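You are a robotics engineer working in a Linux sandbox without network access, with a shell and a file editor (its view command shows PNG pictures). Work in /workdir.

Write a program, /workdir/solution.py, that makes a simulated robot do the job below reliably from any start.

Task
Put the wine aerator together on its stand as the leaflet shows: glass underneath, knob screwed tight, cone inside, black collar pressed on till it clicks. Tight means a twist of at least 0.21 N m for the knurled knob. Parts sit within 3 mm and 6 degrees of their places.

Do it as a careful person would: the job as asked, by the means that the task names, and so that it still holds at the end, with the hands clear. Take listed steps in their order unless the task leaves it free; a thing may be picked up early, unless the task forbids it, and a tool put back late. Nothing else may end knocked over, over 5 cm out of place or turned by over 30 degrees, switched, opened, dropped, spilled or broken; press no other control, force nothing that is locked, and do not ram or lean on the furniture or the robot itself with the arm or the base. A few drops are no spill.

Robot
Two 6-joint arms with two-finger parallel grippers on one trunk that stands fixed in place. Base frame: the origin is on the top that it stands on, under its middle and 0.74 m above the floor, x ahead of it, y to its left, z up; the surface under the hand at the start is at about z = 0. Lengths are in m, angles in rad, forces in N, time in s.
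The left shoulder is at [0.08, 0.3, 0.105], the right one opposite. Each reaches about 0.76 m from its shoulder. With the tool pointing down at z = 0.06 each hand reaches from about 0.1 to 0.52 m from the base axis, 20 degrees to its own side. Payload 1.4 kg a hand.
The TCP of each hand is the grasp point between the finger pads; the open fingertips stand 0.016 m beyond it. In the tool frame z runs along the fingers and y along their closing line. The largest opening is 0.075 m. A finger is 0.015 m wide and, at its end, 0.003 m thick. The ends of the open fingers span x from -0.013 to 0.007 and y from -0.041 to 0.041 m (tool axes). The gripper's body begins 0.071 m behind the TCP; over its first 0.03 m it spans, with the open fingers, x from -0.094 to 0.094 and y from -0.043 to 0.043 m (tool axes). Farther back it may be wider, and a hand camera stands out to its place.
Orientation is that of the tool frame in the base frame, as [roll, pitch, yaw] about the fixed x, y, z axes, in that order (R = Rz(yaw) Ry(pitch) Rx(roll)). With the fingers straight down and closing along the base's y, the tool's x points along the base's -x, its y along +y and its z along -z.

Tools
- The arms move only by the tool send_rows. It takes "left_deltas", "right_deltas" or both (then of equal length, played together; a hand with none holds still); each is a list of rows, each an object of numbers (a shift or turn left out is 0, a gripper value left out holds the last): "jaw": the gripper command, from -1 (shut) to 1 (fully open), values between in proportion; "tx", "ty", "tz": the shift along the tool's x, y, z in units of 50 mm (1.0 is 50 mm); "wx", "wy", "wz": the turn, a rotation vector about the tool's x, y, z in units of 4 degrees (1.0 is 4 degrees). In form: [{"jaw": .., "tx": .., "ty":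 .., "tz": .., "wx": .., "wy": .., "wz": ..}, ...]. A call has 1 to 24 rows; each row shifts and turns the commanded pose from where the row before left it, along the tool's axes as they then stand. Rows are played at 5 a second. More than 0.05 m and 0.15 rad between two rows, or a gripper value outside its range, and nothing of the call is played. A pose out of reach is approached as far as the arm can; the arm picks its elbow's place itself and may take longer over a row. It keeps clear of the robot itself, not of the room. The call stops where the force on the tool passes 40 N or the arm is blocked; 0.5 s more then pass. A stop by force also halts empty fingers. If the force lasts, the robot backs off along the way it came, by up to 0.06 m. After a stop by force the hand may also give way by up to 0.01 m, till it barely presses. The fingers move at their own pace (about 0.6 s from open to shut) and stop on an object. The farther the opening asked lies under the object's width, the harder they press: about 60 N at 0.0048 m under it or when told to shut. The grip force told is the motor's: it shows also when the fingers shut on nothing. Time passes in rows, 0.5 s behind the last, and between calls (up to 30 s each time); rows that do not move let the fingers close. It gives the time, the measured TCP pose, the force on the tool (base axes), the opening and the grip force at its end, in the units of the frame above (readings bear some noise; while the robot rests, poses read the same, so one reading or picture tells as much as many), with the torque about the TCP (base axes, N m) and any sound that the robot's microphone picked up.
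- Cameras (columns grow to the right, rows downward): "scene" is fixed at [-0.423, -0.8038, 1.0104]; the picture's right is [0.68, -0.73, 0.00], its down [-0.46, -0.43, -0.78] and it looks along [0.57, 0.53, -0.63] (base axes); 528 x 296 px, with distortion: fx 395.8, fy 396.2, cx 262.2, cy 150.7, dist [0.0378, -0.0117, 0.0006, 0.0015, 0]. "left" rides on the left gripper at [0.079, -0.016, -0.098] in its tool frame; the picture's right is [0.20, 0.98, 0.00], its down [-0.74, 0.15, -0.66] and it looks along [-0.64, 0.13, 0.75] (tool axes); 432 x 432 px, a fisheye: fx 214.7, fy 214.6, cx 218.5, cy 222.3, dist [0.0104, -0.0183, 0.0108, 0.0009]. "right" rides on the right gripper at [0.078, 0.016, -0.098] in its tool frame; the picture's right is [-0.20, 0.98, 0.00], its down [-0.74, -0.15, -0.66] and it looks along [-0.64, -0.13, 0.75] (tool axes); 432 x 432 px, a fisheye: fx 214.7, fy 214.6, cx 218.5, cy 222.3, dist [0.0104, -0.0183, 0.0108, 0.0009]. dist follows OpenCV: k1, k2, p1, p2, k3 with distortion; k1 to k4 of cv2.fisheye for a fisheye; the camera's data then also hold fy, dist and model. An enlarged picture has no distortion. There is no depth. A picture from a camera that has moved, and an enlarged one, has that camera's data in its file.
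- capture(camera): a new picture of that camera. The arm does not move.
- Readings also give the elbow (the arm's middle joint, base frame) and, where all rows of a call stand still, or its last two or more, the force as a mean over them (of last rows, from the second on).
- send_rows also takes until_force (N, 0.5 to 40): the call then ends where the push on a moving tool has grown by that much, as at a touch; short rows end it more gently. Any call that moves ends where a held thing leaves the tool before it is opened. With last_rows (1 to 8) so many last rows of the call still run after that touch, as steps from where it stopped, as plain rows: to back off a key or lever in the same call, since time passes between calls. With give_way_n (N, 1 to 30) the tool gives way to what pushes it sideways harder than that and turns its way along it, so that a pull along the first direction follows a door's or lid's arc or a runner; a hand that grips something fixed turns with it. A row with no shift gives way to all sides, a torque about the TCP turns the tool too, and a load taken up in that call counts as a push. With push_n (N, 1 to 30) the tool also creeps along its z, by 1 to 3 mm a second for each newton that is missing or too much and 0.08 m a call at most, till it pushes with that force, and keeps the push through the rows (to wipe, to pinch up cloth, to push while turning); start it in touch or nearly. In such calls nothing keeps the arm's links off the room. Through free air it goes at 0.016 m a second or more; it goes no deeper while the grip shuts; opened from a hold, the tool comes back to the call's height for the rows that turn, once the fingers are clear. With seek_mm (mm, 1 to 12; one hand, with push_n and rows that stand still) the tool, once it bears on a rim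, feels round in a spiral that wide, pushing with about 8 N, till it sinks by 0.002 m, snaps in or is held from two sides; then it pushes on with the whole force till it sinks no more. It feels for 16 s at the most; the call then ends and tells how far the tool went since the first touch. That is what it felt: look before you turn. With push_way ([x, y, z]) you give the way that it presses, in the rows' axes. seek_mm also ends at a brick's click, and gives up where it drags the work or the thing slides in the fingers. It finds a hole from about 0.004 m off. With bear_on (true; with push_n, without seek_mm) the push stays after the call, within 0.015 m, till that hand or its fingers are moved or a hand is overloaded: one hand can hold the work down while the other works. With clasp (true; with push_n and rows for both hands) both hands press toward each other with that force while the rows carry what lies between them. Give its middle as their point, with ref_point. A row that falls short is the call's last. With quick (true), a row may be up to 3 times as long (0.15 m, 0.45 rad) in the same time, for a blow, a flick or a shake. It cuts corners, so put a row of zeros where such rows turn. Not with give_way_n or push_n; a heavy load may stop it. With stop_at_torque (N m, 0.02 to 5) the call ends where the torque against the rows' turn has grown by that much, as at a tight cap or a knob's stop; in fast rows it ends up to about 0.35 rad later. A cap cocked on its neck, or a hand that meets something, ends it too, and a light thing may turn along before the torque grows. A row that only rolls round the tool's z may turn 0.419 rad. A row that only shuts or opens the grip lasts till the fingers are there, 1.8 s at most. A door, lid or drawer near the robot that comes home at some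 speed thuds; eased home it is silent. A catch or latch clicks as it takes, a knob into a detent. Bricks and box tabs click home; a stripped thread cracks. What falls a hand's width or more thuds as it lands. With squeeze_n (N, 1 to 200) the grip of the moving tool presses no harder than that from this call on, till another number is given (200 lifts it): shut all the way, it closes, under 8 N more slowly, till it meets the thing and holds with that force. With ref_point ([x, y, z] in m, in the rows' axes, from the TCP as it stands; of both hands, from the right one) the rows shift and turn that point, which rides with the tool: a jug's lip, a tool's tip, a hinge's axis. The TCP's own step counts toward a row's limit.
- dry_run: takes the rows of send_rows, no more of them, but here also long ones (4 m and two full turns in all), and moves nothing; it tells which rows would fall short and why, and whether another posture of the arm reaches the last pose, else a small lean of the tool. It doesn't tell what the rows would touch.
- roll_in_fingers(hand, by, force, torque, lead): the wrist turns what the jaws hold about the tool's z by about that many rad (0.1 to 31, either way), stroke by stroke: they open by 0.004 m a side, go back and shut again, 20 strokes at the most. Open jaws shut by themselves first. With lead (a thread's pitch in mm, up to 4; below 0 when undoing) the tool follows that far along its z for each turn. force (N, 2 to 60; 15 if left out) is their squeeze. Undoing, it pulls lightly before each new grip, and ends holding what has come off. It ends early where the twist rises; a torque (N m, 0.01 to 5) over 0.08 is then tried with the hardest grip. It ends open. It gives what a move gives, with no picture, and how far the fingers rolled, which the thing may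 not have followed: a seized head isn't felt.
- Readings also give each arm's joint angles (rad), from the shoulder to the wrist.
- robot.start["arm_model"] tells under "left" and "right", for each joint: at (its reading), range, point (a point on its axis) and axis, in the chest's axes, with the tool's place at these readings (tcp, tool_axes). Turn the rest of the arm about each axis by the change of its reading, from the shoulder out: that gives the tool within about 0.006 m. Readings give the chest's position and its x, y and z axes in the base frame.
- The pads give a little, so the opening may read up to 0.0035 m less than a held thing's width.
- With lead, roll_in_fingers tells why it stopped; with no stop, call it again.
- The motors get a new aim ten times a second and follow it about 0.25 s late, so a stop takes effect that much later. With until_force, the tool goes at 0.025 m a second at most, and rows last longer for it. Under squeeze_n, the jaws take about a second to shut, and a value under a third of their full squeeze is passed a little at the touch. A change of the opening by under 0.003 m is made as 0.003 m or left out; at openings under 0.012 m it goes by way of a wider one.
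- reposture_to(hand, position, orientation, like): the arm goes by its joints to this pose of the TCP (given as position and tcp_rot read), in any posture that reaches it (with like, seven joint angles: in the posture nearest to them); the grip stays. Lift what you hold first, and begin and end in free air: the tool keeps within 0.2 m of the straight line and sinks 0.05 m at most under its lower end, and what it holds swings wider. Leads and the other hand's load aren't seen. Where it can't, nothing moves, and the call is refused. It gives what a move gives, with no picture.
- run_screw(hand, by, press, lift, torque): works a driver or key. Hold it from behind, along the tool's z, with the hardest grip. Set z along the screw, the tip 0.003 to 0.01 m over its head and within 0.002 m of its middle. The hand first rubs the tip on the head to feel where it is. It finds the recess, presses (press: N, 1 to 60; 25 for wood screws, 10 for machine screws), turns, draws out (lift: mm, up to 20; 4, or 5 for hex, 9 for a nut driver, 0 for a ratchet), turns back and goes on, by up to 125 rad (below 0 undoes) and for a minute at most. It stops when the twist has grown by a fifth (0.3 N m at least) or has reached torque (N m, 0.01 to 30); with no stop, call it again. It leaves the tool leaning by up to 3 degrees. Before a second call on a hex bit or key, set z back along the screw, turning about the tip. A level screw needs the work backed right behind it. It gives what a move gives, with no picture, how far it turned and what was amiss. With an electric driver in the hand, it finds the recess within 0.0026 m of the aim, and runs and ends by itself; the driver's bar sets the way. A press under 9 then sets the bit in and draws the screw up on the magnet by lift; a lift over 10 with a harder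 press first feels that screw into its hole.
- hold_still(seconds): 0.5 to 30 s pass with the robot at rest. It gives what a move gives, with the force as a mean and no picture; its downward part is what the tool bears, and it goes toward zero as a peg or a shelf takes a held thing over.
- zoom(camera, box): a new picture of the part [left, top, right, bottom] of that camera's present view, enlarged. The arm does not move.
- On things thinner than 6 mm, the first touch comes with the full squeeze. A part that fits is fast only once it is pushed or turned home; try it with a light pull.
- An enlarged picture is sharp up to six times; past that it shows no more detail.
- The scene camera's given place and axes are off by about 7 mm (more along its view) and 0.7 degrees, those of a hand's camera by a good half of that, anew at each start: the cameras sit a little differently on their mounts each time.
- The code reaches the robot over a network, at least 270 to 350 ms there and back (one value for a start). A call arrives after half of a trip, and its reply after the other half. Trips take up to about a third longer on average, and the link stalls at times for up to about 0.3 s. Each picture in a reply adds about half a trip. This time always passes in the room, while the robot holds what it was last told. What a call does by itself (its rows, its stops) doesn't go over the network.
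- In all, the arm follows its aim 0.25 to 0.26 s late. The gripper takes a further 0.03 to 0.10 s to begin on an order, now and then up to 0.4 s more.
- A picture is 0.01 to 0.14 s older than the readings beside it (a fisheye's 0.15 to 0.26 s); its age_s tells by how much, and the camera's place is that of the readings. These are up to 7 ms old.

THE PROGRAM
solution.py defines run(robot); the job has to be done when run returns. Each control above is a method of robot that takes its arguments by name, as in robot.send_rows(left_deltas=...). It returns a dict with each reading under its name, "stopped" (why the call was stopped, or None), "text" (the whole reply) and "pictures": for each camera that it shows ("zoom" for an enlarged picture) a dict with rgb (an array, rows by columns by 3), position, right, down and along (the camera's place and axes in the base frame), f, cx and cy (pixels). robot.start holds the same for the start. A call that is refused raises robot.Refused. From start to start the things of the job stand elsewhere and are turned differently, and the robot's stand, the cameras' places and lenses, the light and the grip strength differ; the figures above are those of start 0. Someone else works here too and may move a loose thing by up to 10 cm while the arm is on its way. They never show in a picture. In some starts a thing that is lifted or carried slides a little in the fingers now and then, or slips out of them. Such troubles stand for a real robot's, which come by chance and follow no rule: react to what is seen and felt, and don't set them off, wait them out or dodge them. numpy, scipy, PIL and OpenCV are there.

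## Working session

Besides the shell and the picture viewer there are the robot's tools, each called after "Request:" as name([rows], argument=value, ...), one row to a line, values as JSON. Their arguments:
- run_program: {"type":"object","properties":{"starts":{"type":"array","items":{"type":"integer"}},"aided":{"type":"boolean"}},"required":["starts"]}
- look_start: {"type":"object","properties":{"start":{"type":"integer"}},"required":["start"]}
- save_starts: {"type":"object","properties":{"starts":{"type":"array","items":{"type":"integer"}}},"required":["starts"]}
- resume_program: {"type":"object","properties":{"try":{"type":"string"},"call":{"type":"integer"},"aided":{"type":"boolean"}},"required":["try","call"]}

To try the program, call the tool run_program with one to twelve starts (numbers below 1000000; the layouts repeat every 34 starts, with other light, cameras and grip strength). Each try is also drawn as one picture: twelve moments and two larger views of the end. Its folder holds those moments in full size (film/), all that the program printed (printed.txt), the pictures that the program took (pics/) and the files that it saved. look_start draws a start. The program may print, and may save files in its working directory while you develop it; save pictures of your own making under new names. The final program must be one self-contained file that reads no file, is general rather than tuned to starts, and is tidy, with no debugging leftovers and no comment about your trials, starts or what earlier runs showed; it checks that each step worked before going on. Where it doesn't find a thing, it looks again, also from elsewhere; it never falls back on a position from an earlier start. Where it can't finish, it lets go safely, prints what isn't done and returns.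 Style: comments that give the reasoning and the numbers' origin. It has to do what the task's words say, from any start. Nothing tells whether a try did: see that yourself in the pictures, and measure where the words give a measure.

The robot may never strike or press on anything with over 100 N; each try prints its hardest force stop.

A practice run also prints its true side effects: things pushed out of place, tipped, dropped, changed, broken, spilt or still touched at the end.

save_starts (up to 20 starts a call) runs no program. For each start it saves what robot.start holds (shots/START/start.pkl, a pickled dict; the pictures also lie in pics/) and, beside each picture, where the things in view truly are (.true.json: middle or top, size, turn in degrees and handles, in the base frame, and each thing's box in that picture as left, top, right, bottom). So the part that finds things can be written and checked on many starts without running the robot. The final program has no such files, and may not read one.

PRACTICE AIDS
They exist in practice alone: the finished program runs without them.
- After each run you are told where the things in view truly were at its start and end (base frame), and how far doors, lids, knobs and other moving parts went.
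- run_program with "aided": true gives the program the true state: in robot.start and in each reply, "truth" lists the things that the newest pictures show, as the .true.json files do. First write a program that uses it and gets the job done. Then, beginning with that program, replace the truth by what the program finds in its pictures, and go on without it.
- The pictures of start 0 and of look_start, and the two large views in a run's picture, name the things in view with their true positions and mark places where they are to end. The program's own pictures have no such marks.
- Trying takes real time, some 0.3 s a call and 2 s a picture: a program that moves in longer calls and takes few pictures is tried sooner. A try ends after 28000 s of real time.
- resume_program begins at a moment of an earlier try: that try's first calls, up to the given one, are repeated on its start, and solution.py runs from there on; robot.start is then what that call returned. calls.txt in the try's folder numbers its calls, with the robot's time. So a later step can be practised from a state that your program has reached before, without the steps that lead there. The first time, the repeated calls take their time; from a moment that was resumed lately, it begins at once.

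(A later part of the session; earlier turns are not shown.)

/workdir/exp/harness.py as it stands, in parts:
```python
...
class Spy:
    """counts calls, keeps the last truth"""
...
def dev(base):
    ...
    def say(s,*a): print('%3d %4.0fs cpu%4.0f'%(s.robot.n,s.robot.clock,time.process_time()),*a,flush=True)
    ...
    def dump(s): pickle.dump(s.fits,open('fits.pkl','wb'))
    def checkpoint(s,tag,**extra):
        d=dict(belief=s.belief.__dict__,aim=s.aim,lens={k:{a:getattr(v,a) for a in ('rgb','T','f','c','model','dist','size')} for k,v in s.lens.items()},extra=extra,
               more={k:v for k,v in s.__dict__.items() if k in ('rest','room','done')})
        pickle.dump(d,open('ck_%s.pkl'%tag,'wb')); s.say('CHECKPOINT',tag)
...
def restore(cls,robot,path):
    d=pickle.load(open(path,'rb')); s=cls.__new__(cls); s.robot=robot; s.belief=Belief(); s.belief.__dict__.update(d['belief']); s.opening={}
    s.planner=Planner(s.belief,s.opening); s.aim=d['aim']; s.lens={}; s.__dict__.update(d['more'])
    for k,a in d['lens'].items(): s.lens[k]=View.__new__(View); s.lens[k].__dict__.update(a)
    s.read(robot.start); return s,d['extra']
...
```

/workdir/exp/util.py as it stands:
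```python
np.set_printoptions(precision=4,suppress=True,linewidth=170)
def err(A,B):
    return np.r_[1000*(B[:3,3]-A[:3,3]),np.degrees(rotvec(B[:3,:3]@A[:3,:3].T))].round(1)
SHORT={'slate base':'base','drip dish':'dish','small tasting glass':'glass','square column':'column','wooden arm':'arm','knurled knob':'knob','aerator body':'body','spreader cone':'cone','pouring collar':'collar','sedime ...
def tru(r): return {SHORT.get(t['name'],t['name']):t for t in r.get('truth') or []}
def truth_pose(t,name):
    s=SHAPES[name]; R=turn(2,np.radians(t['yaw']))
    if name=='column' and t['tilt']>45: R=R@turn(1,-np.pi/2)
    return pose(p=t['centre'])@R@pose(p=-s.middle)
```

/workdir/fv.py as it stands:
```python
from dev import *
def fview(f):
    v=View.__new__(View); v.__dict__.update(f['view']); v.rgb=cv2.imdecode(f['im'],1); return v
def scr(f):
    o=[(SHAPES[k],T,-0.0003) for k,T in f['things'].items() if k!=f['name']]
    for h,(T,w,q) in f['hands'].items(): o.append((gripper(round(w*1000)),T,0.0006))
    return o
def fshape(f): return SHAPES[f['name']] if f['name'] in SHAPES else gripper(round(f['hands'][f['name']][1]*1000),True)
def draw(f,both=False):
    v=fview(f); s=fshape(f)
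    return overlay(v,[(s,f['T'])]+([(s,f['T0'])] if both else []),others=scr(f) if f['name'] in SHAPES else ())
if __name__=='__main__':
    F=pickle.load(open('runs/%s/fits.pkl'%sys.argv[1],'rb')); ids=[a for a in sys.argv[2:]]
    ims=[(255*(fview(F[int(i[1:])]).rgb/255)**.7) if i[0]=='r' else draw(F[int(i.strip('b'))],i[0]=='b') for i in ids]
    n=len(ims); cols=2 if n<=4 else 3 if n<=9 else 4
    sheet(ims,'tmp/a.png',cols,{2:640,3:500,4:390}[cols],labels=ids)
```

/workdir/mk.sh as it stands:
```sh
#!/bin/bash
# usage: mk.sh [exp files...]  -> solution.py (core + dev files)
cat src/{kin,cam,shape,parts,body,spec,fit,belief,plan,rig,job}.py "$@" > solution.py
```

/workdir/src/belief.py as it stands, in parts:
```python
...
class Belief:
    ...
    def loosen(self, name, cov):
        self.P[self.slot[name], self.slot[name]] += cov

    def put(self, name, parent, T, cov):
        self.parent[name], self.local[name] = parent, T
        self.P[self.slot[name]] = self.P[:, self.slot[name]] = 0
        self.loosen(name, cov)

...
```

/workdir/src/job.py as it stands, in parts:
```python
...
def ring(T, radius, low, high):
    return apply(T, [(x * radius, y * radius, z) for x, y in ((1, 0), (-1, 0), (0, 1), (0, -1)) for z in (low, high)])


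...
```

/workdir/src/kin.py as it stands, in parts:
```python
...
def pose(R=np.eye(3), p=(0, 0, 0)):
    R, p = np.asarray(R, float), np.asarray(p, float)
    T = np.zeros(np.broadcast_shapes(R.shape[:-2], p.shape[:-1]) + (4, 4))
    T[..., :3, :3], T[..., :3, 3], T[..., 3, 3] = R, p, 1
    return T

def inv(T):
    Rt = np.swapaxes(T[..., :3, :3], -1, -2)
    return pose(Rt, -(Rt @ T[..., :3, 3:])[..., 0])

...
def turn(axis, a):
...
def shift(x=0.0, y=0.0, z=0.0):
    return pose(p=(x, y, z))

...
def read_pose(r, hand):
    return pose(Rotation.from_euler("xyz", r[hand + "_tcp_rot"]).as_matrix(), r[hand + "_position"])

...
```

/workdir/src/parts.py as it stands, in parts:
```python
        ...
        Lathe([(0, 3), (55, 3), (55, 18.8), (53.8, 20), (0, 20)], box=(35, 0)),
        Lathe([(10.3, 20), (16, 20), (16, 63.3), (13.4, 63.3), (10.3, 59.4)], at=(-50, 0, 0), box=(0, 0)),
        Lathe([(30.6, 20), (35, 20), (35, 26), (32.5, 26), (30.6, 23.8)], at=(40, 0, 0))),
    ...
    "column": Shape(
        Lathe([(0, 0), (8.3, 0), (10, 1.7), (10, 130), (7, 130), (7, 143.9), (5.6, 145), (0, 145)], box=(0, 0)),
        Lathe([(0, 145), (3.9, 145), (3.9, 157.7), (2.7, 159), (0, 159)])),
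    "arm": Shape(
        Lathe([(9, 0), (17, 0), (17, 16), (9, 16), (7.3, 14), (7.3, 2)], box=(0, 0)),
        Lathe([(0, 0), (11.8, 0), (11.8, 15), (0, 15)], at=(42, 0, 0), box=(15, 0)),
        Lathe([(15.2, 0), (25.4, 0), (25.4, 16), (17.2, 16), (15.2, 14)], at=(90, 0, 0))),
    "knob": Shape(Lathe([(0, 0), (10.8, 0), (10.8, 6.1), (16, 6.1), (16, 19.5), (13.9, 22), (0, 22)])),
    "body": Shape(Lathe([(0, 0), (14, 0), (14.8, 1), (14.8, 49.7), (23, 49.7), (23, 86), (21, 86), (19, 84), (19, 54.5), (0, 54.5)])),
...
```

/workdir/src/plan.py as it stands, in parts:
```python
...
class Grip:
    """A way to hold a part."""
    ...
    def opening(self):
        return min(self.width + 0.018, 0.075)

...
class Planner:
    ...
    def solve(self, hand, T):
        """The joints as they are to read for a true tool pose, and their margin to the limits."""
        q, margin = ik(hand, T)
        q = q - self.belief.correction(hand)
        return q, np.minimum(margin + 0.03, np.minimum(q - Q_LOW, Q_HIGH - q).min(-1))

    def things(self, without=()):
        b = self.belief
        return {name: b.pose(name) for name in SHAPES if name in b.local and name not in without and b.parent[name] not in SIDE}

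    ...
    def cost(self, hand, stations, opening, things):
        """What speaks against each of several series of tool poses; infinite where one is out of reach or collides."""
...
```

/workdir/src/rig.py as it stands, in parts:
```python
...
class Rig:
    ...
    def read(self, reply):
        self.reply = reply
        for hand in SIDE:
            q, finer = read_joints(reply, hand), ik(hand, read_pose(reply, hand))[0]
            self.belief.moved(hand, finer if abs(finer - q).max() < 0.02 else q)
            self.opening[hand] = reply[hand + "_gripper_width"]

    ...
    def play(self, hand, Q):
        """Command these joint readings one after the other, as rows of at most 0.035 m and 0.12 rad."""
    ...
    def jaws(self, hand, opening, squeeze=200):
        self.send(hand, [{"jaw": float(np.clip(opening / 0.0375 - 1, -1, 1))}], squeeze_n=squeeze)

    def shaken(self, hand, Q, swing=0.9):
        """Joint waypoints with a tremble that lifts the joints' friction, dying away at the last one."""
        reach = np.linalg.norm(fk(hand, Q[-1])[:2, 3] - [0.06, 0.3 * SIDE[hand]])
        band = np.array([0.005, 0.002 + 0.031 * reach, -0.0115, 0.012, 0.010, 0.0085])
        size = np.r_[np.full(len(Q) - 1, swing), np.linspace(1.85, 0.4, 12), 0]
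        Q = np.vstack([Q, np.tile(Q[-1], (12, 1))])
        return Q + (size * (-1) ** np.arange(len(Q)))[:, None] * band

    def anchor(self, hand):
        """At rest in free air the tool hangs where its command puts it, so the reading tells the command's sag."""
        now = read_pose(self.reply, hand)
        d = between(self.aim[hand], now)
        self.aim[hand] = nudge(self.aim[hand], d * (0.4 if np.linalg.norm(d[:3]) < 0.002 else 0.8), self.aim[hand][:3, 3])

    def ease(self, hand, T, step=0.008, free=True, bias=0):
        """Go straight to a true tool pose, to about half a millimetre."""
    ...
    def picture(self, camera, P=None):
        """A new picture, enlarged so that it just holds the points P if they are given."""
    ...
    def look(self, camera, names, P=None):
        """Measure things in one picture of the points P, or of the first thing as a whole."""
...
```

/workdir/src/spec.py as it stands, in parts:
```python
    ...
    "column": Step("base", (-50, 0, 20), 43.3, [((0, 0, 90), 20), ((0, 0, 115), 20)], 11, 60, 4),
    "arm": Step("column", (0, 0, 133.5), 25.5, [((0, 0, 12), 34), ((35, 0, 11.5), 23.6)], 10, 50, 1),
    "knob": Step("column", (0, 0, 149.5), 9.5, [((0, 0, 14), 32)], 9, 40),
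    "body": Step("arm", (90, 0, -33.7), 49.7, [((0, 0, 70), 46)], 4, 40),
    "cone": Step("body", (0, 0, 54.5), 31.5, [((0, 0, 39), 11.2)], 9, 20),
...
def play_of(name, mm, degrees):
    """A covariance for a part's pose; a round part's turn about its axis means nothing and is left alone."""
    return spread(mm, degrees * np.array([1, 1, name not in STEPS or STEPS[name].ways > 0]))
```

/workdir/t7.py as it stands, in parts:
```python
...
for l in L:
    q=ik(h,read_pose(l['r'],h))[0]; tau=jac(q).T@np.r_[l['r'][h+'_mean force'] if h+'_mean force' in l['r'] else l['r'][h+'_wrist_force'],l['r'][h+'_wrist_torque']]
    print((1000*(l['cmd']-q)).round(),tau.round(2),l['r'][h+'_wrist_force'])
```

View /workdir/tmp/b.png

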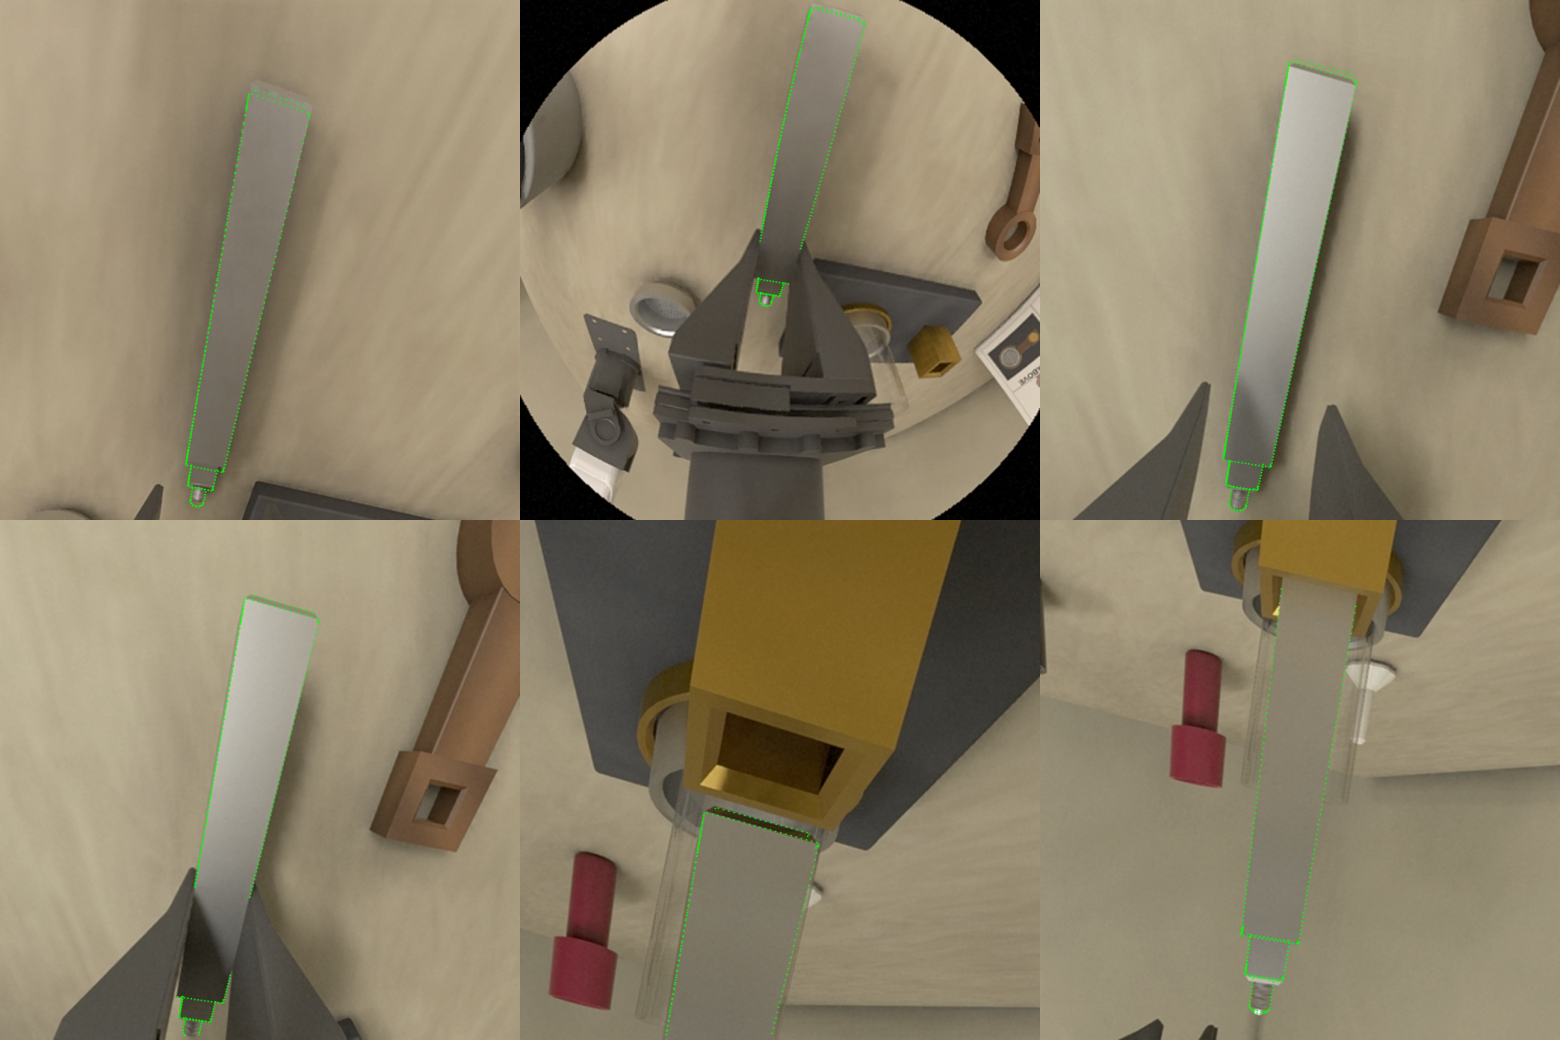

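```bash
cd /workdir && python - <<'E'
s=open('src/parts.py').read()
s=s.replace("(7, 143.9), (5.6, 145), (0, 145)","(7, 143.9), (5.7, 144.8), (0, 144.8)").replace("(0, 145), (3.9, 145), (3.9, 157.7), (2.7, 159)","(0, 144.8), (3.9, 144.8), (3.9, 157.7), (2.9, 159)")
s=s.replace("[(9, 0), (17, 0), (17, 16), (9, 16), (7.3, 14), (7.3, 2)]","[(8.7, 0), (17, 0), (17, 16.4), (8.7, 16.4), (7.2, 15), (7.2, 1.6)]")
s=s.replace("[(0, 0), (11.8, 0), (11.8, 15), (0, 15)]","[(0, 0), (11.9, 0), (11.9, 15.3), (0, 15.3)]")
s=s.replace("[(15.2, 0), (25.4, 0), (25.4, 16), (17.2, 16), (15.2, 14)]","[(15.1, 0), (25.6, 0), (25.6, 16.4), (17.1, 16.4), (15.1, 14.5)]")
s=s.replace("(10.8, 0), (10.8, 6.1), (16, 6.1), (16, 19.5), (13.9, 22)","(11, 0), (11, 6), (16, 6), (16, 19.5), (14, 22)")
s=s.replace("(13.4, 63.3), (10.3, 59.4)","(13.7, 63.3), (10.3, 58.3)")
open('src/parts.py','w').write(s)
s=open('src/spec.py').read()
s=s.replace('(0, 0, 133.5), 25.5','(0, 0, 130), 29').replace('(0, 0, 149.5), 9.5','(0, 0, 146.4), 12.6').replace('(90, 0, -33.7)','(90, 0, -33.3)')
open('src/spec.py','w').write(s)
E
cat > exp/e10.py <<'E'
def run(robot):
    j,ex=restore(dev(Job),Spy(robot),'/workdir/runs/017_start28/ck_knob.pkl')
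    try:
        b=j.belief; p=j.planner; grip=Grip(**ex['grip']); h=grip.hand
        b.local['column']=b.local['column']@shift(z=.0035); b.local['arm']=shift(z=-.0035)@b.local['arm']
        for n in ('column','arm','knob'): b.loosen(n,play_of(n,1,.3))
        j.look(h,['column','arm','knob'])
        axis=b.pose('column'); things=p.things(['knob','column'])
        A=np.radians(np.arange(-180,180,5))
        for lean in (10,15,20,28,36,44):
            tool=shift(z=.014)@turn(1,np.pi-np.radians(lean))@shift(z=-.009)
            st=np.array([axis@shift(z=z)@turn(2,A)@tool for z in (.146,.16)])
            c=p.cost(h,st,.045,things); print(lean,np.degrees(A[np.isfinite(c)][[0,-1]]) if np.isfinite(c).any() else None,np.isfinite(c).sum()*5)
        st=np.array([axis@shift(z=z)@turn(2,A)@grip.tool for z in (.146,.16)]); ok=A[np.isfinite(p.cost(h,st,.045,things))]; print(np.degrees(ok))
        mid=np.arctan2(ex['give'][0][1,0],ex['give'][0][0,0]); print('mid',np.degrees(mid))
        hold=inv(b.local['knob'])
        def at(a,z): return b.pose('column')@shift(z=z)@turn(2,mid+a)@hold
        def state(tag,a,z):
            r=j.reply; K=inv(b.pose('column'))@b.pose(h)@inv(hold)
            j.say(tag,'cmd',round(np.degrees(a)),round(z*1000,1),'is',(K[:3,3]*1000).round(1),round(np.degrees((np.arctan2(K[1,0],K[0,0])-mid+np.pi)%(2*np.pi)-np.pi),1),'F',r[h+'_wrist_force'],'T',r[h+'_wrist_torque'],j.opening[h])
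        def truth():
            j.picture('scene'); t=j.robot.truth
            print('      truth',[(n,t[n]['centre'],t[n]['yaw'],t[n]['tilt']) for n in ('knob','base','arm')])
        S=np.radians(40)
        for a in (S/2,S): j.ease(h,at(a,.168))
        for _ in range(2):
            j.ease(h,at(S,.163)); j.look(h,['column','knob'],ring(b.pose('column')@shift(z=.159),.024,-.02,.03)); hold=inv(b.local['knob']); state('hover',S,.163)
        for z in (.159,.155,.151,.147):
            j.ease(h,at(S,z),.002,free=False); state('down',S,z)
            K=inv(b.pose('column'))@b.pose(h)@inv(hold)
            if K[2,3]-z>.003: break
        truth(); j.look(h,['knob','column','arm'])
        for k in range(5):
            z=K[2,3]-.004
            for a0,a1 in ((S,0),(0,-S)):
                Q=np.array([p.solve(h,at(a,z))[0] for a in np.linspace(a0,a1,11)[1:]])
                j.play(h,j.shaken(h,Q)); state('turn',a1,z)
            K=inv(b.pose('column'))@b.pose(h)@inv(hold)
            j.ease(h,at(-S,K[2,3]),free=False)
            j.jaws(h,.046); truth()
            b.put('knob','column',shift(z=K[2,3]),play_of('knob',np.array([.7,.7,2]),1)); j.look(h,['knob','column','arm']); print('      knob',b.local['knob'][:3,3]*1000)
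            zz=b.local['knob'][2,3]; hold=grip.tool
            Q=np.array([p.solve(h,at(a,zz))[0] for a in np.linspace(-S,S,13)[1:]])
            j.play(h,j.shaken(h,Q)); j.anchor(h); j.look(h,['knob','column','arm']); j.ease(h,at(S,zz)); state('back',S,zz)
            j.jaws(h,0,30); K[2,3]=zz
        j.checkpoint('k5',grip=grip.__dict__,mid=mid,z=zz)
    except Exception: traceback.print_exc()
    j.dump()
E
./mk.sh exp/util.py exp/harness.py exp/e10.py
```

```text
(no output)
```

Request:
resume_program(try="017_start28", call=158, aided=true)

```text
start 28: the program ran to its end; ended at 585 s after 68 calls; force stops 0; side effects: aer column is still touched; picture: runs/018_start28/film.png
truly, at the start (base frame, m): slate base middle [0.362, 0.028, 0.03], turned -68.0 degrees; drip dish middle [0.19, 0.147, 0.009], turned -47.0 degrees; small tasting glass middle [0.18, -0.438, 0.037], turned 60.0 degrees; square column middle [0.314, 0.246, 0.01], turned 71.0 degrees; wooden arm middle [0.421, 0.303, 0.008], turned 72.0 degrees; aerator body middle [0.393, -0.257, 0.043], turned 165.0 degrees; spreader cone middle [0.489, -0.156, 0.023], turned 64.0 degrees; sediment sieve middle [0.205, -0.312, 0.012], turned -83.0 degrees; knurled knob middle [0.176, -0.039, 0.011], turned 99.0 degrees; pouring collar middle [0.249, -0.217, 0.022], turned -96.0 degrees; wine aerator leaflet middle [0.622, 0.249, 0.133], turned -93.0 degrees
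truly, at the end (base frame, m): slate base middle [0.357, 0.022, 0.03], turned -62.0 degrees; drip dish middle [0.377, -0.013, 0.029], turned -41.0 degrees; small tasting glass middle [0.379, -0.012, 0.061], turned -172.0 degrees; square column middle [0.334, 0.065, 0.1], turned -62.0 degrees; wooden arm middle [0.357, 0.022, 0.157], turned -62.0 degrees; aerator body middle [0.393, -0.257, 0.043], turned 165.0 degrees; spreader cone middle [0.489, -0.156, 0.023], turned 64.0 degrees; knurled knob middle [0.463, 0.189, 0.016], turned -60.0 degrees; pouring collar middle [0.249, -0.217, 0.022], turned -96.0 degrees; wine aerator leaflet middle [0.622, 0.249, 0.133], turned -93.0 degrees
truth [ 2. 30.  8.]
      fit24 right arm q=0.15 m=19.8 n=338 move [ -7.5 -10.7   1.7  -2.9  -0.9   1.6] vs truth [-5.  4.  1.]
      knob [  0.      0.    145.598]
      fit25 right knob q=0.08 m=10.4 n=350 move [-7.2  6.1 21.4  2.2 -1.6  1.1] vs truth [-132. -103.  181.]
      fit26 right column q=0.42 m=0.9 n=40 move [-7.3 -0.2 -2.8 -0.4  0.8  0.4] vs truth [-2. 16. -4.]
      fit27 right arm q=0.12 m=17.2 n=424 move [-1.  -0.6 -1.7 -1.2 -1.6  2. ] vs truth [ 2. 14. -3.]
 45  520s cpu   5 back cmd 40 145.6 is [  0.2  -0.6 144.8] 40.1 F [1.4, 2.0, 0.9] T [-0.03, 0.0, -0.03] 0.0456
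 47  528s cpu   5 turn cmd 0 141.6 is [ -1.4   3.2 144.5] 0.1 F [0.4, -0.6, 0.1] T [0.02, -0.02, 0.0] 0.0
 48  533s cpu   5 turn cmd -40 141.6 is [  0.6   1.1 144.4] -39.9 F [-0.9, -2.1, -1.5] T [0.04, -0.08, -0.01] 0.0
      truth [('knob', [0.463, 0.189, 0.016], -60.0, 90), ('base', [0.357, 0.022, 0.03], -62.0, 0), ('arm', [0.357, 0.021, 0.157], -62.0, 3)]
      fit28 right knob q=0.07 m=5.5 n=293 move [-6.3  7.7 -0.1  1.3 -0.7  0.9] vs truth [-130. -101.  158.]
      fit29 right arm q=0.21 m=20.0 n=317 move [ -3.2 -12.6   5.1  -2.9  -1.2   1.4] vs truth [-0.  3.  5.]
      knob [  0.       0.     144.3616]
      fit30 right knob q=0.05 m=15.0 n=411 move [-8.1  3.4  5.4 -1.   0.2  0.8] vs truth [-132. -105.  164.]
      fit31 right arm q=0.29 m=11.8 n=422 move [-0.7 -0.4  0.6 -1.  -0.1  1.7] vs truth [ 3. 14. -1.]
 56  551s cpu   6 back cmd 40 144.4 is [  0.5   0.3 143.2] 39.9 F [2.9, 2.5, 1.0] T [0.03, -0.02, 0.0] 0.0456
 58  558s cpu   6 turn cmd 0 140.4 is [ -1.7   0.1 143.1] 0.3 F [-0.9, -0.9, 0.9] T [0.07, 0.01, -0.02] 0.0065
 59  564s cpu   6 turn cmd -40 140.4 is [ -2.9   0.3 142.1] -39.8 F [-0.8, -2.4, -1.1] T [0.14, 0.0, -0.04] 0.0065
      truth [('knob', [0.463, 0.189, 0.016], -60.0, 90), ('base', [0.357, 0.022, 0.03], -62.0, 0), ('arm', [0.358, 0.022, 0.157], -62.0, 2)]
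      fit32 right knob q=0.09 m=9.7 n=382 move [ 0.4  1.9 12.7  1.7 -0.8 -0.1] vs truth [-124. -106.  169.]
      fit33 right arm q=0.14 m=1.3 n=316 move [ 0.3  1.5 -1.5  0.4  0.2 -0.2] vs truth [ 2. 16. -4.]
      knob [  0.       0.     142.0526]
      fit34 right knob q=0.04 m=0.2 n=362 move [ 0.2  0.2 -0.1  0.4 -0.3  0. ] vs truth [-124. -108.  156.]
      fit35 right arm q=0.34 m=2.8 n=421 move [-0.7  0.1 -0.3 -0.4  0.1  1. ] vs truth [ 1. 15. -3.]
 67  582s cpu   7 back cmd 40 142.1 is [  0.3   0.1 141.8] 39.9 F [-4.3, -3.2, -4.5] T [0.01, -0.03, -0.02] 0.0456
 68  584s cpu   7 CHECKPOINT k5
```

```bash
cd /workdir && head -52 runs/018_start28/printed.txt | cut -c1-230; python fv.py 018_start28 0 1 3 5 7 8 10 11 13
```

```text
      fit0 right column q=0.53 m=1.8 n=263 move [-0.6 -0.2  1.5 -0.   0.2  0. ] vs truth [-5.  7. -1.]
      fit1 right arm q=0.41 m=1.1 n=382 move [ 0.3 -0.4  0.9 -0.2 -0.1  0.2] vs truth [-3.  8. -3.]
      fit2 right knob q=0.36 m=0.0 n=74 move [ 0.2  0.2 -0.   0.1  0.1 -0. ] vs truth [-5.  7. -2.]
10 None 0
15 None 0
20 None 0
28 [ 95. 145.] 55
36 [ 70. 170.] 105
44 [ 60. 175.] 120
[ 70.  75.  80.  85.  90.  95. 100. 105. 110. 115. 120. 125. 130. 135. 140. 145. 150. 155. 160. 165. 170.]
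mid 119.99999999999999
      fit3 right column q=0.11 m=16.7 n=138 move [-10.9  -0.8  -4.7  -0.7   0.6   0.8] vs truth [-6. 15. -6.]
      fit4 right knob q=0.15 m=1.4 n=271 move [-0.  -0.7 -0.1  0.3  0.2 -0. ] vs truth [-5.  7. -1.]
  5  407s cpu   1 hover cmd 40 163.0 is [  0.7  -0.2 163.6] 39.9 F [0.1, 0.6, 0.2] T [-0.03, 0.04, 0.02] 0.0311
      fit5 right column q=0.11 m=16.3 n=124 move [-10.8  -1.2  -4.7  -0.7   0.6   0.7] vs truth [-6. 15. -6.]
      fit6 right knob q=0.14 m=1.4 n=267 move [ 0.  -0.8  0.   0.4  0.1 -0. ] vs truth [-4.  7. -2.]
  7  411s cpu   1 hover cmd 40 163.0 is [ -0.3   0.7 161.4] 40.0 F [-2.0, -2.0, -3.7] T [0.0, 0.0, 0.03] 0.0311
  8  415s cpu   1 down cmd 40 159.0 is [ -0.8  -0.4 159.1] 40.1 F [2.0, 1.1, -0.6] T [0.0, 0.0, 0.01] 0.0311
  9  419s cpu   1 down cmd 40 155.0 is [ -0.3   1.3 155.2] 40.1 F [2.7, 2.7, 1.3] T [-0.03, 0.02, 0.01] 0.0311
 10  423s cpu   1 down cmd 40 151.0 is [ -0.8   2.2 153.6] 40.1 F [3.8, 4.8, 2.5] T [-0.03, 0.04, -0.03] 0.0311
 11  427s cpu   1 down cmd 40 147.0 is [ -1.4   1.  153. ] 40.1 F [-0.7, -1.1, -1.2] T [0.0, 0.01, 0.03] 0.0311
      truth [('knob', [0.345, 0.074, 0.185], 119.0, 5), ('base', [0.357, 0.022, 0.03], -62.0, 0), ('arm', [0.357, 0.022, 0.157], -62.0, 2)]
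      fit7 right knob q=0.51 m=25.2 n=502 move [ 0.3  0.3 -0.1  2.9 -0.7 -0. ] vs truth [-5.  8. -2.]
      fit8 right column q=0.08 m=0.1 n=177 move [-0.3 -0.4 -0.2 -0.2 -0.   0.2] vs truth [ 4. 15. -2.]
      fit9 right arm q=0.04 m=1.8 n=473 move [-2.9  0.  -2.  -0.3  0.3  0.3] vs truth [-1. 14. -5.]
 14  433s cpu   2 turn cmd 0 149.0 is [ -0.2   1.  153.3] -0.0 F [1.3, 2.4, 0.2] T [-0.02, 0.02, 0.0] 0.0311
 15  439s cpu   2 turn cmd -40 149.0 is [ -1.5   1.5 154.1] -40.0 F [-0.3, 0.9, 1.3] T [0.01, 0.02, -0.01] 0.0311
   TEXT 17 heard: thud
      truth [('knob', [0.467, 0.182, 0.016], -60.0, 90), ('base', [0.357, 0.022, 0.03], -62.0, 0), ('arm', [0.357, 0.022, 0.156], -62.0, 3)]
      fit10 right knob q=0.09 m=5.2 n=429 move [-1.6  0.5  9.6  1.7 -0.7  0.2] vs truth [-126. -108.  178.]
      fit11 right column q=0.17 m=7.0 n=112 move [  1.8 -10.6  -3.6  -0.9   0.4  -0.7] vs truth [ 7.  6. -5.]
      fit12 right arm q=0.04 m=0.1 n=382 move [ 0.5  0.4 -0.1  0.1 -0.  -0. ] vs truth [ 2. 14. -2.]
      knob [  0.       0.     154.0912]
      fit13 right knob q=0.07 m=5.0 n=412 move [-6.2  4.   7.4  0.2 -0.3  0.8] vs truth [-130. -104.  175.]
      fit14 right column q=0.18 m=5.7 n=119 move [-11.5  -0.7  -5.   -0.8   0.9   0.8] vs truth [-6. 15. -7.]
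      fit15 right arm q=0.08 m=21.1 n=498 move [-9.5 -7.2 -0.4 -1.2 -0.2  0.7] vs truth [-7.  7. -1.]
 23  457s cpu   3 back cmd 40 154.1 is [  0.    0.5 154.6] 39.9 F [4.0, 4.3, 2.7] T [-0.06, 0.05, 0.0] 0.0459
 25  465s cpu   3 turn cmd 0 150.1 is [ -0.3   1.2 150.5] -0.0 F [-1.4, -1.7, -1.5] T [0.02, 0.0, 0.0] 0.0
 26  470s cpu   3 turn cmd -40 150.1 is [ -0.5   1.  148.3] -39.9 F [0.5, -2.4, -1.8] T [0.01, 0.02, 0.01] 0.0
      truth [('knob', [0.463, 0.189, 0.016], -60.0, 90), ('base', [0.357, 0.022, 0.03], -62.0, 0), ('arm', [0.357, 0.022, 0.156], -62.0, 3)]
      fit16 right knob q=0.12 m=4.8 n=388 move [-1.9  0.5 11.4  0.2 -1.1  0.3] vs truth [-126. -108.  174.]
      fit17 right column q=0.07 m=5.1 n=62 move [  1.9 -12.3  -5.   -1.2   0.5  -0.8] vs truth [ 7.  4. -7.]
      fit18 right arm q=0.15 m=24.6 n=375 move [ -7.8 -10.1   1.8  -2.5  -1.    1.5] vs truth [-5.  5.  2.]
      knob [  0.      0.    148.303]
      fit19 right knob q=0.08 m=13.2 n=374 move [-7.   8.1 20.1  1.9 -1.5  1.2] vs truth [-131. -101.  182.]
      fit20 right column q=0.07 m=3.2 n=72 move [-11.2   0.5  -4.3  -0.6   0.9   0.9] vs truth [-6. 16. -6.]
      fit21 right arm q=0.25 m=36.8 n=473 move [-9.6 -9.   0.8 -2.8 -0.6  3. ] vs truth [-5.  6.  0.]
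 34  489s cpu   4 back cmd 40 148.3 is [ -0.7   1.6 147.2] 39.8 F [3.0, 3.0, 2.7] T [-0.02, 0.03, 0.01] 0.0459
 36  496s cpu   4 turn cmd 0 144.3 is [  0.4   0.5 143.5] 0.2 F [3.0, 3.0, 2.5] T [-0.02, 0.02, 0.0] 0.0
 37  502s cpu   4 turn cmd -40 144.3 is [  0.6  -0.5 145.6] -39.9 F [-1.7, -6.1, -3.6] T [0.06, -0.04, 0.05] 0.0
      truth [('knob', [0.463, 0.189, 0.016], -60.0, 90), ('base', [0.357, 0.022, 0.03], -62.0, 0), ('arm', [0.358, 0.022, 0.157], -62.0, 2)]
      fit22 right knob q=0.10 m=5.2 n=359 move [-2.6 -0.6 12.8  1.6 -1.7  0.2] vs truth [-127. -109.  172.]
```

View /workdir/tmp/a.png

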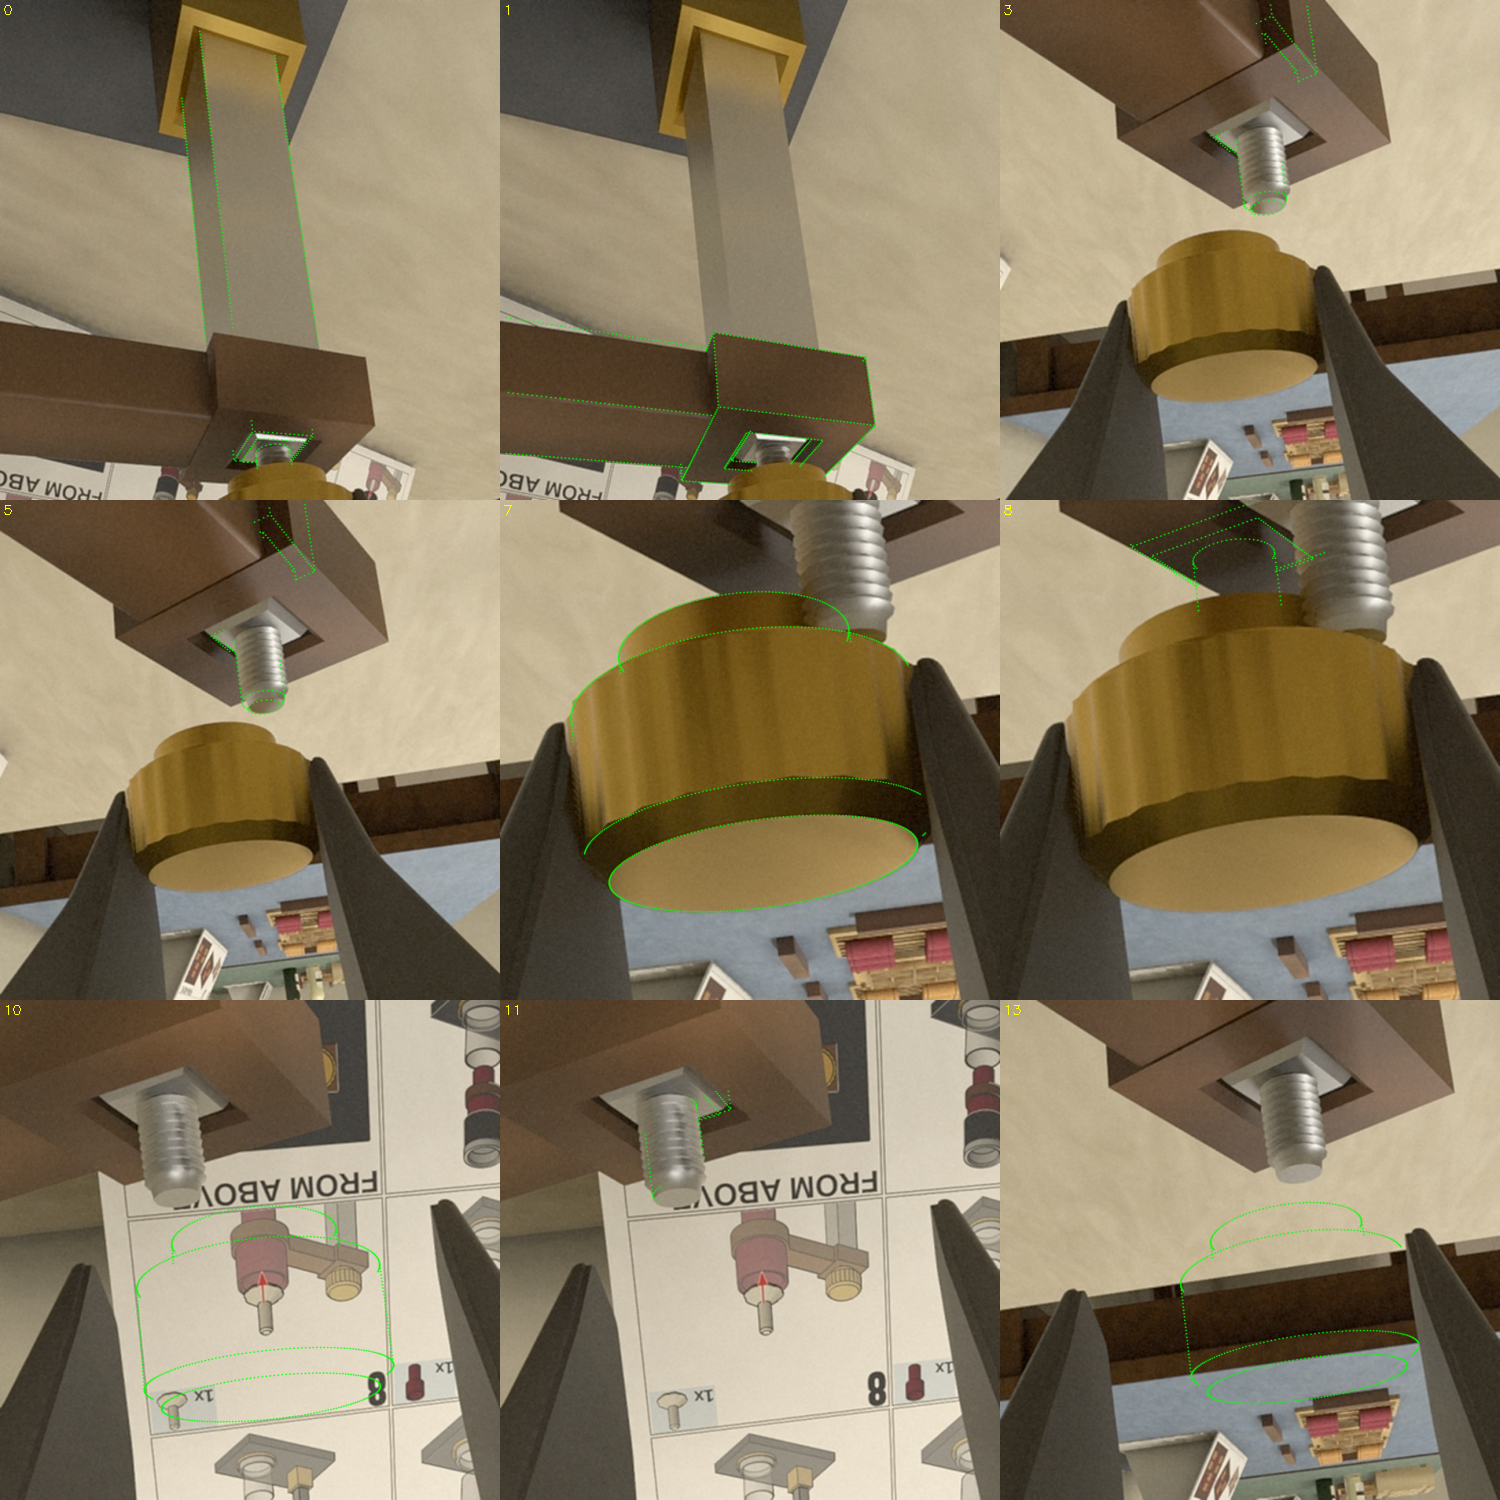

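```bash
cd /workdir && sed -n 150,166p runs/018_start28/calls.txt | cut -c1-200; cat > exp/e10.py <<'E'
def run(robot):
    j,ex=restore(dev(Job),Spy(robot),'/workdir/runs/017_start28/ck_knob.pkl')
    try:
        b=j.belief; p=j.planner; grip=Grip(**ex['grip']); h=grip.hand
        b.local['column']=b.local['column']@shift(z=.0035); b.local['arm']=shift(z=-.0035)@b.local['arm']
        for n in ('column','arm','knob'): b.loosen(n,play_of(n,1,.3))
        j.look(h,['column','arm','knob'])
        mid=np.arctan2(ex['give'][0][1,0],ex['give'][0][0,0])
        hold=inv(b.local['knob'])
        def at(a,z): return b.pose('column')@shift(z=z)@turn(2,mid+a)@hold
        def state(tag,a,z):
            r=j.reply; K=inv(b.pose('column'))@b.pose(h)@inv(hold)
            j.say(tag,'cmd',round(np.degrees(a)),round(z*1000,1),'is',(K[:3,3]*1000).round(1),round(np.degrees((np.arctan2(K[1,0],K[0,0])-mid+np.pi)%(2*np.pi)-np.pi),1),'F',r[h+'_wrist_force'],'T',r[h+'_wrist_torque'],j.opening[h])
            j.picture('scene'); t=j.robot.truth
            print('      truth',[(n,t[n]['centre'],t[n]['yaw'],t[n]['tilt']) for n in ('knob','base','column')])
            return K
        K=state('start',0,0); print(err(j.aim[h],read_pose(j.reply,h)))
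        for z in (.158,.162,.168):
            j.ease(h,at(0,z),.002); state('up',0,z)
        S=np.radians(40)
        for a in (S/2,S): j.ease(h,at(a,.168)); state('swing',a,.168)
    except Exception: traceback.print_exc()
    j.dump()
E
./mk.sh exp/util.py exp/harness.py exp/e10.py
```

```text
150 376.4 s zoom
151 382.6 s send_rows
152 386.3 s send_rows
153 386.6 s capture
154 387.3 s zoom
155 387.9 s zoom
156 388.6 s zoom
157 392.5 s send_rows
158 392.9 s zoom
159 393.4 s zoom
160 398.8 s send_rows
161 403.4 s send_rows
162 406.8 s send_rows
163 407.2 s zoom
164 411.0 s send_rows
165 411.3 s zoom
166 415.4 s send_rows
```

Request:
resume_program(try="017_start28", call=158, aided=true)

```text
start 28: the program ran to its end; ended at 419 s after 12 calls; force stops 0; side effects: aer knob is still touched; picture: runs/019_start28/film.png
truly, at the start (base frame, m): slate base middle [0.362, 0.028, 0.03], turned -68.0 degrees; drip dish middle [0.19, 0.147, 0.009], turned -47.0 degrees; small tasting glass middle [0.18, -0.438, 0.037], turned 60.0 degrees; square column middle [0.314, 0.246, 0.01], turned 71.0 degrees; wooden arm middle [0.421, 0.303, 0.008], turned 72.0 degrees; aerator body middle [0.393, -0.257, 0.043], turned 165.0 degrees; spreader cone middle [0.489, -0.156, 0.023], turned 64.0 degrees; sediment sieve middle [0.205, -0.312, 0.012], turned -83.0 degrees; knurled knob middle [0.176, -0.039, 0.011], turned 99.0 degrees; pouring collar middle [0.249, -0.217, 0.022], turned -96.0 degrees; wine aerator leaflet middle [0.622, 0.249, 0.133], turned -93.0 degrees
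truly, at the end (base frame, m): slate base middle [0.362, 0.028, 0.03], turned -68.0 degrees; drip dish middle [0.377, -0.008, 0.029], turned -47.0 degrees; small tasting glass middle [0.38, -0.007, 0.061], turned -178.0 degrees; square column middle [0.343, 0.074, 0.1], turned -68.0 degrees; wooden arm middle [0.362, 0.028, 0.157], turned -68.0 degrees; aerator body middle [0.393, -0.257, 0.043], turned 165.0 degrees; spreader cone middle [0.489, -0.156, 0.023], turned 64.0 degrees; knurled knob middle [0.345, 0.075, 0.201], turned 124.0 degrees; pouring collar middle [0.249, -0.217, 0.022], turned -96.0 degrees; wine aerator leaflet middle [0.622, 0.249, 0.133], turned -93.0 degrees
      fit0 right column q=0.54 m=1.9 n=263 move [-0.7 -0.3  1.5 -0.   0.2  0. ] vs truth [-5.  7. -1.]
      fit1 right arm q=0.42 m=1.1 n=382 move [ 0.3 -0.5  0.9 -0.2 -0.   0.2] vs truth [-3.  8. -3.]
      fit2 right knob q=0.38 m=0.0 n=74 move [ 0.2  0.1 -0.1  0.1  0.1 -0. ] vs truth [-5.  6. -2.]
  1  393s cpu   1 start cmd 0 0 is [  0.2  -0.3 152.7] -0.1 F [-1.1, -0.9, -4.4] T [0.09, -0.07, -0.02] 0.0311
      truth [('knob', [0.344, 0.074, 0.185], 84.0, 0), ('base', [0.362, 0.028, 0.03], -68.0, 0), ('column', [0.343, 0.074, 0.1], -68.0, 0)]
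[-0.2  0.  -1.  -0.1  0.1  0. ]
  3  398s cpu   1 up cmd 0 158.0 is [  0.8  -0.2 153.8] 0.0 F [4.1, 5.1, 0.3] T [-0.04, 0.01, -0.05] 0.0311
      truth [('knob', [0.343, 0.074, 0.186], 84.0, 0), ('base', [0.362, 0.028, 0.03], -68.0, 0), ('column', [0.343, 0.074, 0.1], -68.0, 0)]
  5  403s cpu   1 up cmd 0 162.0 is [  1.   -1.9 156.4] 0.0 F [-2.6, -2.1, -3.9] T [0.01, -0.01, 0.02] 0.0311
      truth [('knob', [0.342, 0.073, 0.188], 84.0, 1), ('base', [0.362, 0.028, 0.03], -68.0, 0), ('column', [0.343, 0.074, 0.1], -68.0, 0)]
  7  408s cpu   1 up cmd 0 168.0 is [ -1.    1.4 180.1] -0.1 F [2.1, 2.1, 1.4] T [-0.04, 0.02, -0.02] 0.0311
      truth [('knob', [0.344, 0.075, 0.212], 84.0, 4), ('base', [0.362, 0.028, 0.03], -68.0, 0), ('column', [0.343, 0.074, 0.1], -68.0, 0)]
  9  413s cpu   1 swing cmd 20 168.0 is [ -0.6  -0.2 168.7] 20.1 F [0.3, 0.3, -0.8] T [-0.01, 0.06, 0.01] 0.0311
      truth [('knob', [0.343, 0.075, 0.201], 104.0, 2), ('base', [0.362, 0.028, 0.03], -68.0, 0), ('column', [0.343, 0.074, 0.1], -68.0, 0)]
 11  418s cpu   1 swing cmd 40 168.0 is [ -0.8   1.8 169.3] 40.0 F [0.6, 0.7, -0.9] T [-0.01, -0.03, 0.04] 0.0311
      truth [('knob', [0.345, 0.075, 0.201], 124.0, 2), ('base', [0.362, 0.028, 0.03], -68.0, 0), ('column', [0.343, 0.074, 0.1], -68.0, 0)]
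```

```bash
cd /workdir && cat > exp/e10.py <<'E'
def run(robot):
    j,ex=restore(dev(Job),Spy(robot),'/workdir/runs/017_start28/ck_knob.pkl')
    try:
        b=j.belief; p=j.planner; grip=Grip(**ex['grip']); h=grip.hand
        b.local['column']=b.local['column']@shift(z=.0035); b.local['arm']=shift(z=-.0035)@b.local['arm']
        for n in ('column','arm','knob'): b.loosen(n,play_of(n,1,.3))
        j.look(h,['column','arm','knob'])
        mid=np.arctan2(ex['give'][0][1,0],ex['give'][0][0,0])
        hold=inv(b.local['knob'])
        def at(a,z): return b.pose('column')@shift(z=z)@turn(2,mid+a)@hold
        def state(tag,a,z):
            r=j.reply; K=inv(b.pose('column'))@b.pose(h)@inv(hold)
            j.say(tag,'cmd',round(np.degrees(a)),round(z*1000,1),'is',(K[:3,3]*1000).round(1),round(np.degrees((np.arctan2(K[1,0],K[0,0])-mid+np.pi)%(2*np.pi)-np.pi),1),'F',r[h+'_wrist_force'],'T',r[h+'_wrist_torque'],j.opening[h])
            return K
        def truth():
            j.picture('scene'); t=j.robot.truth
            print('      truth',[(n,t[n]['centre'],t[n]['yaw'],t[n]['tilt']) for n in ('knob','base','arm')])
        S=np.radians(42); z=.1527; a0=0
        for k in range(8):
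            Q=np.array([p.solve(h,at(a,z-.002))[0] for a in np.linspace(a0,-S,19)[1:]])
            j.play(h,j.shaken(h,Q)); K=state('turn',-S,z-.002)
            j.jaws(h,.046); truth()
            b.put('knob','column',shift(z=z),play_of('knob',np.array([.5,.5,1]),1)); j.look(h,['knob','column','arm']); print('      knob',b.local['knob'][:3,3]*1000)
            z=b.local['knob'][2,3]; hold=grip.tool
            Q=np.array([p.solve(h,at(a,z))[0] for a in np.linspace(-S,S,15)[1:]])
            j.play(h,j.shaken(h,Q)); j.anchor(h); j.look(h,['knob','column','arm']); j.ease(h,at(S,z)); state('back',S,z)
            j.jaws(h,0,30); a0=S
        j.checkpoint('k8',grip=grip.__dict__,mid=mid,z=z)
    except Exception: traceback.print_exc()
    j.dump()
E
./mk.sh exp/util.py exp/harness.py exp/e10.py
```

```text
(no output)
```

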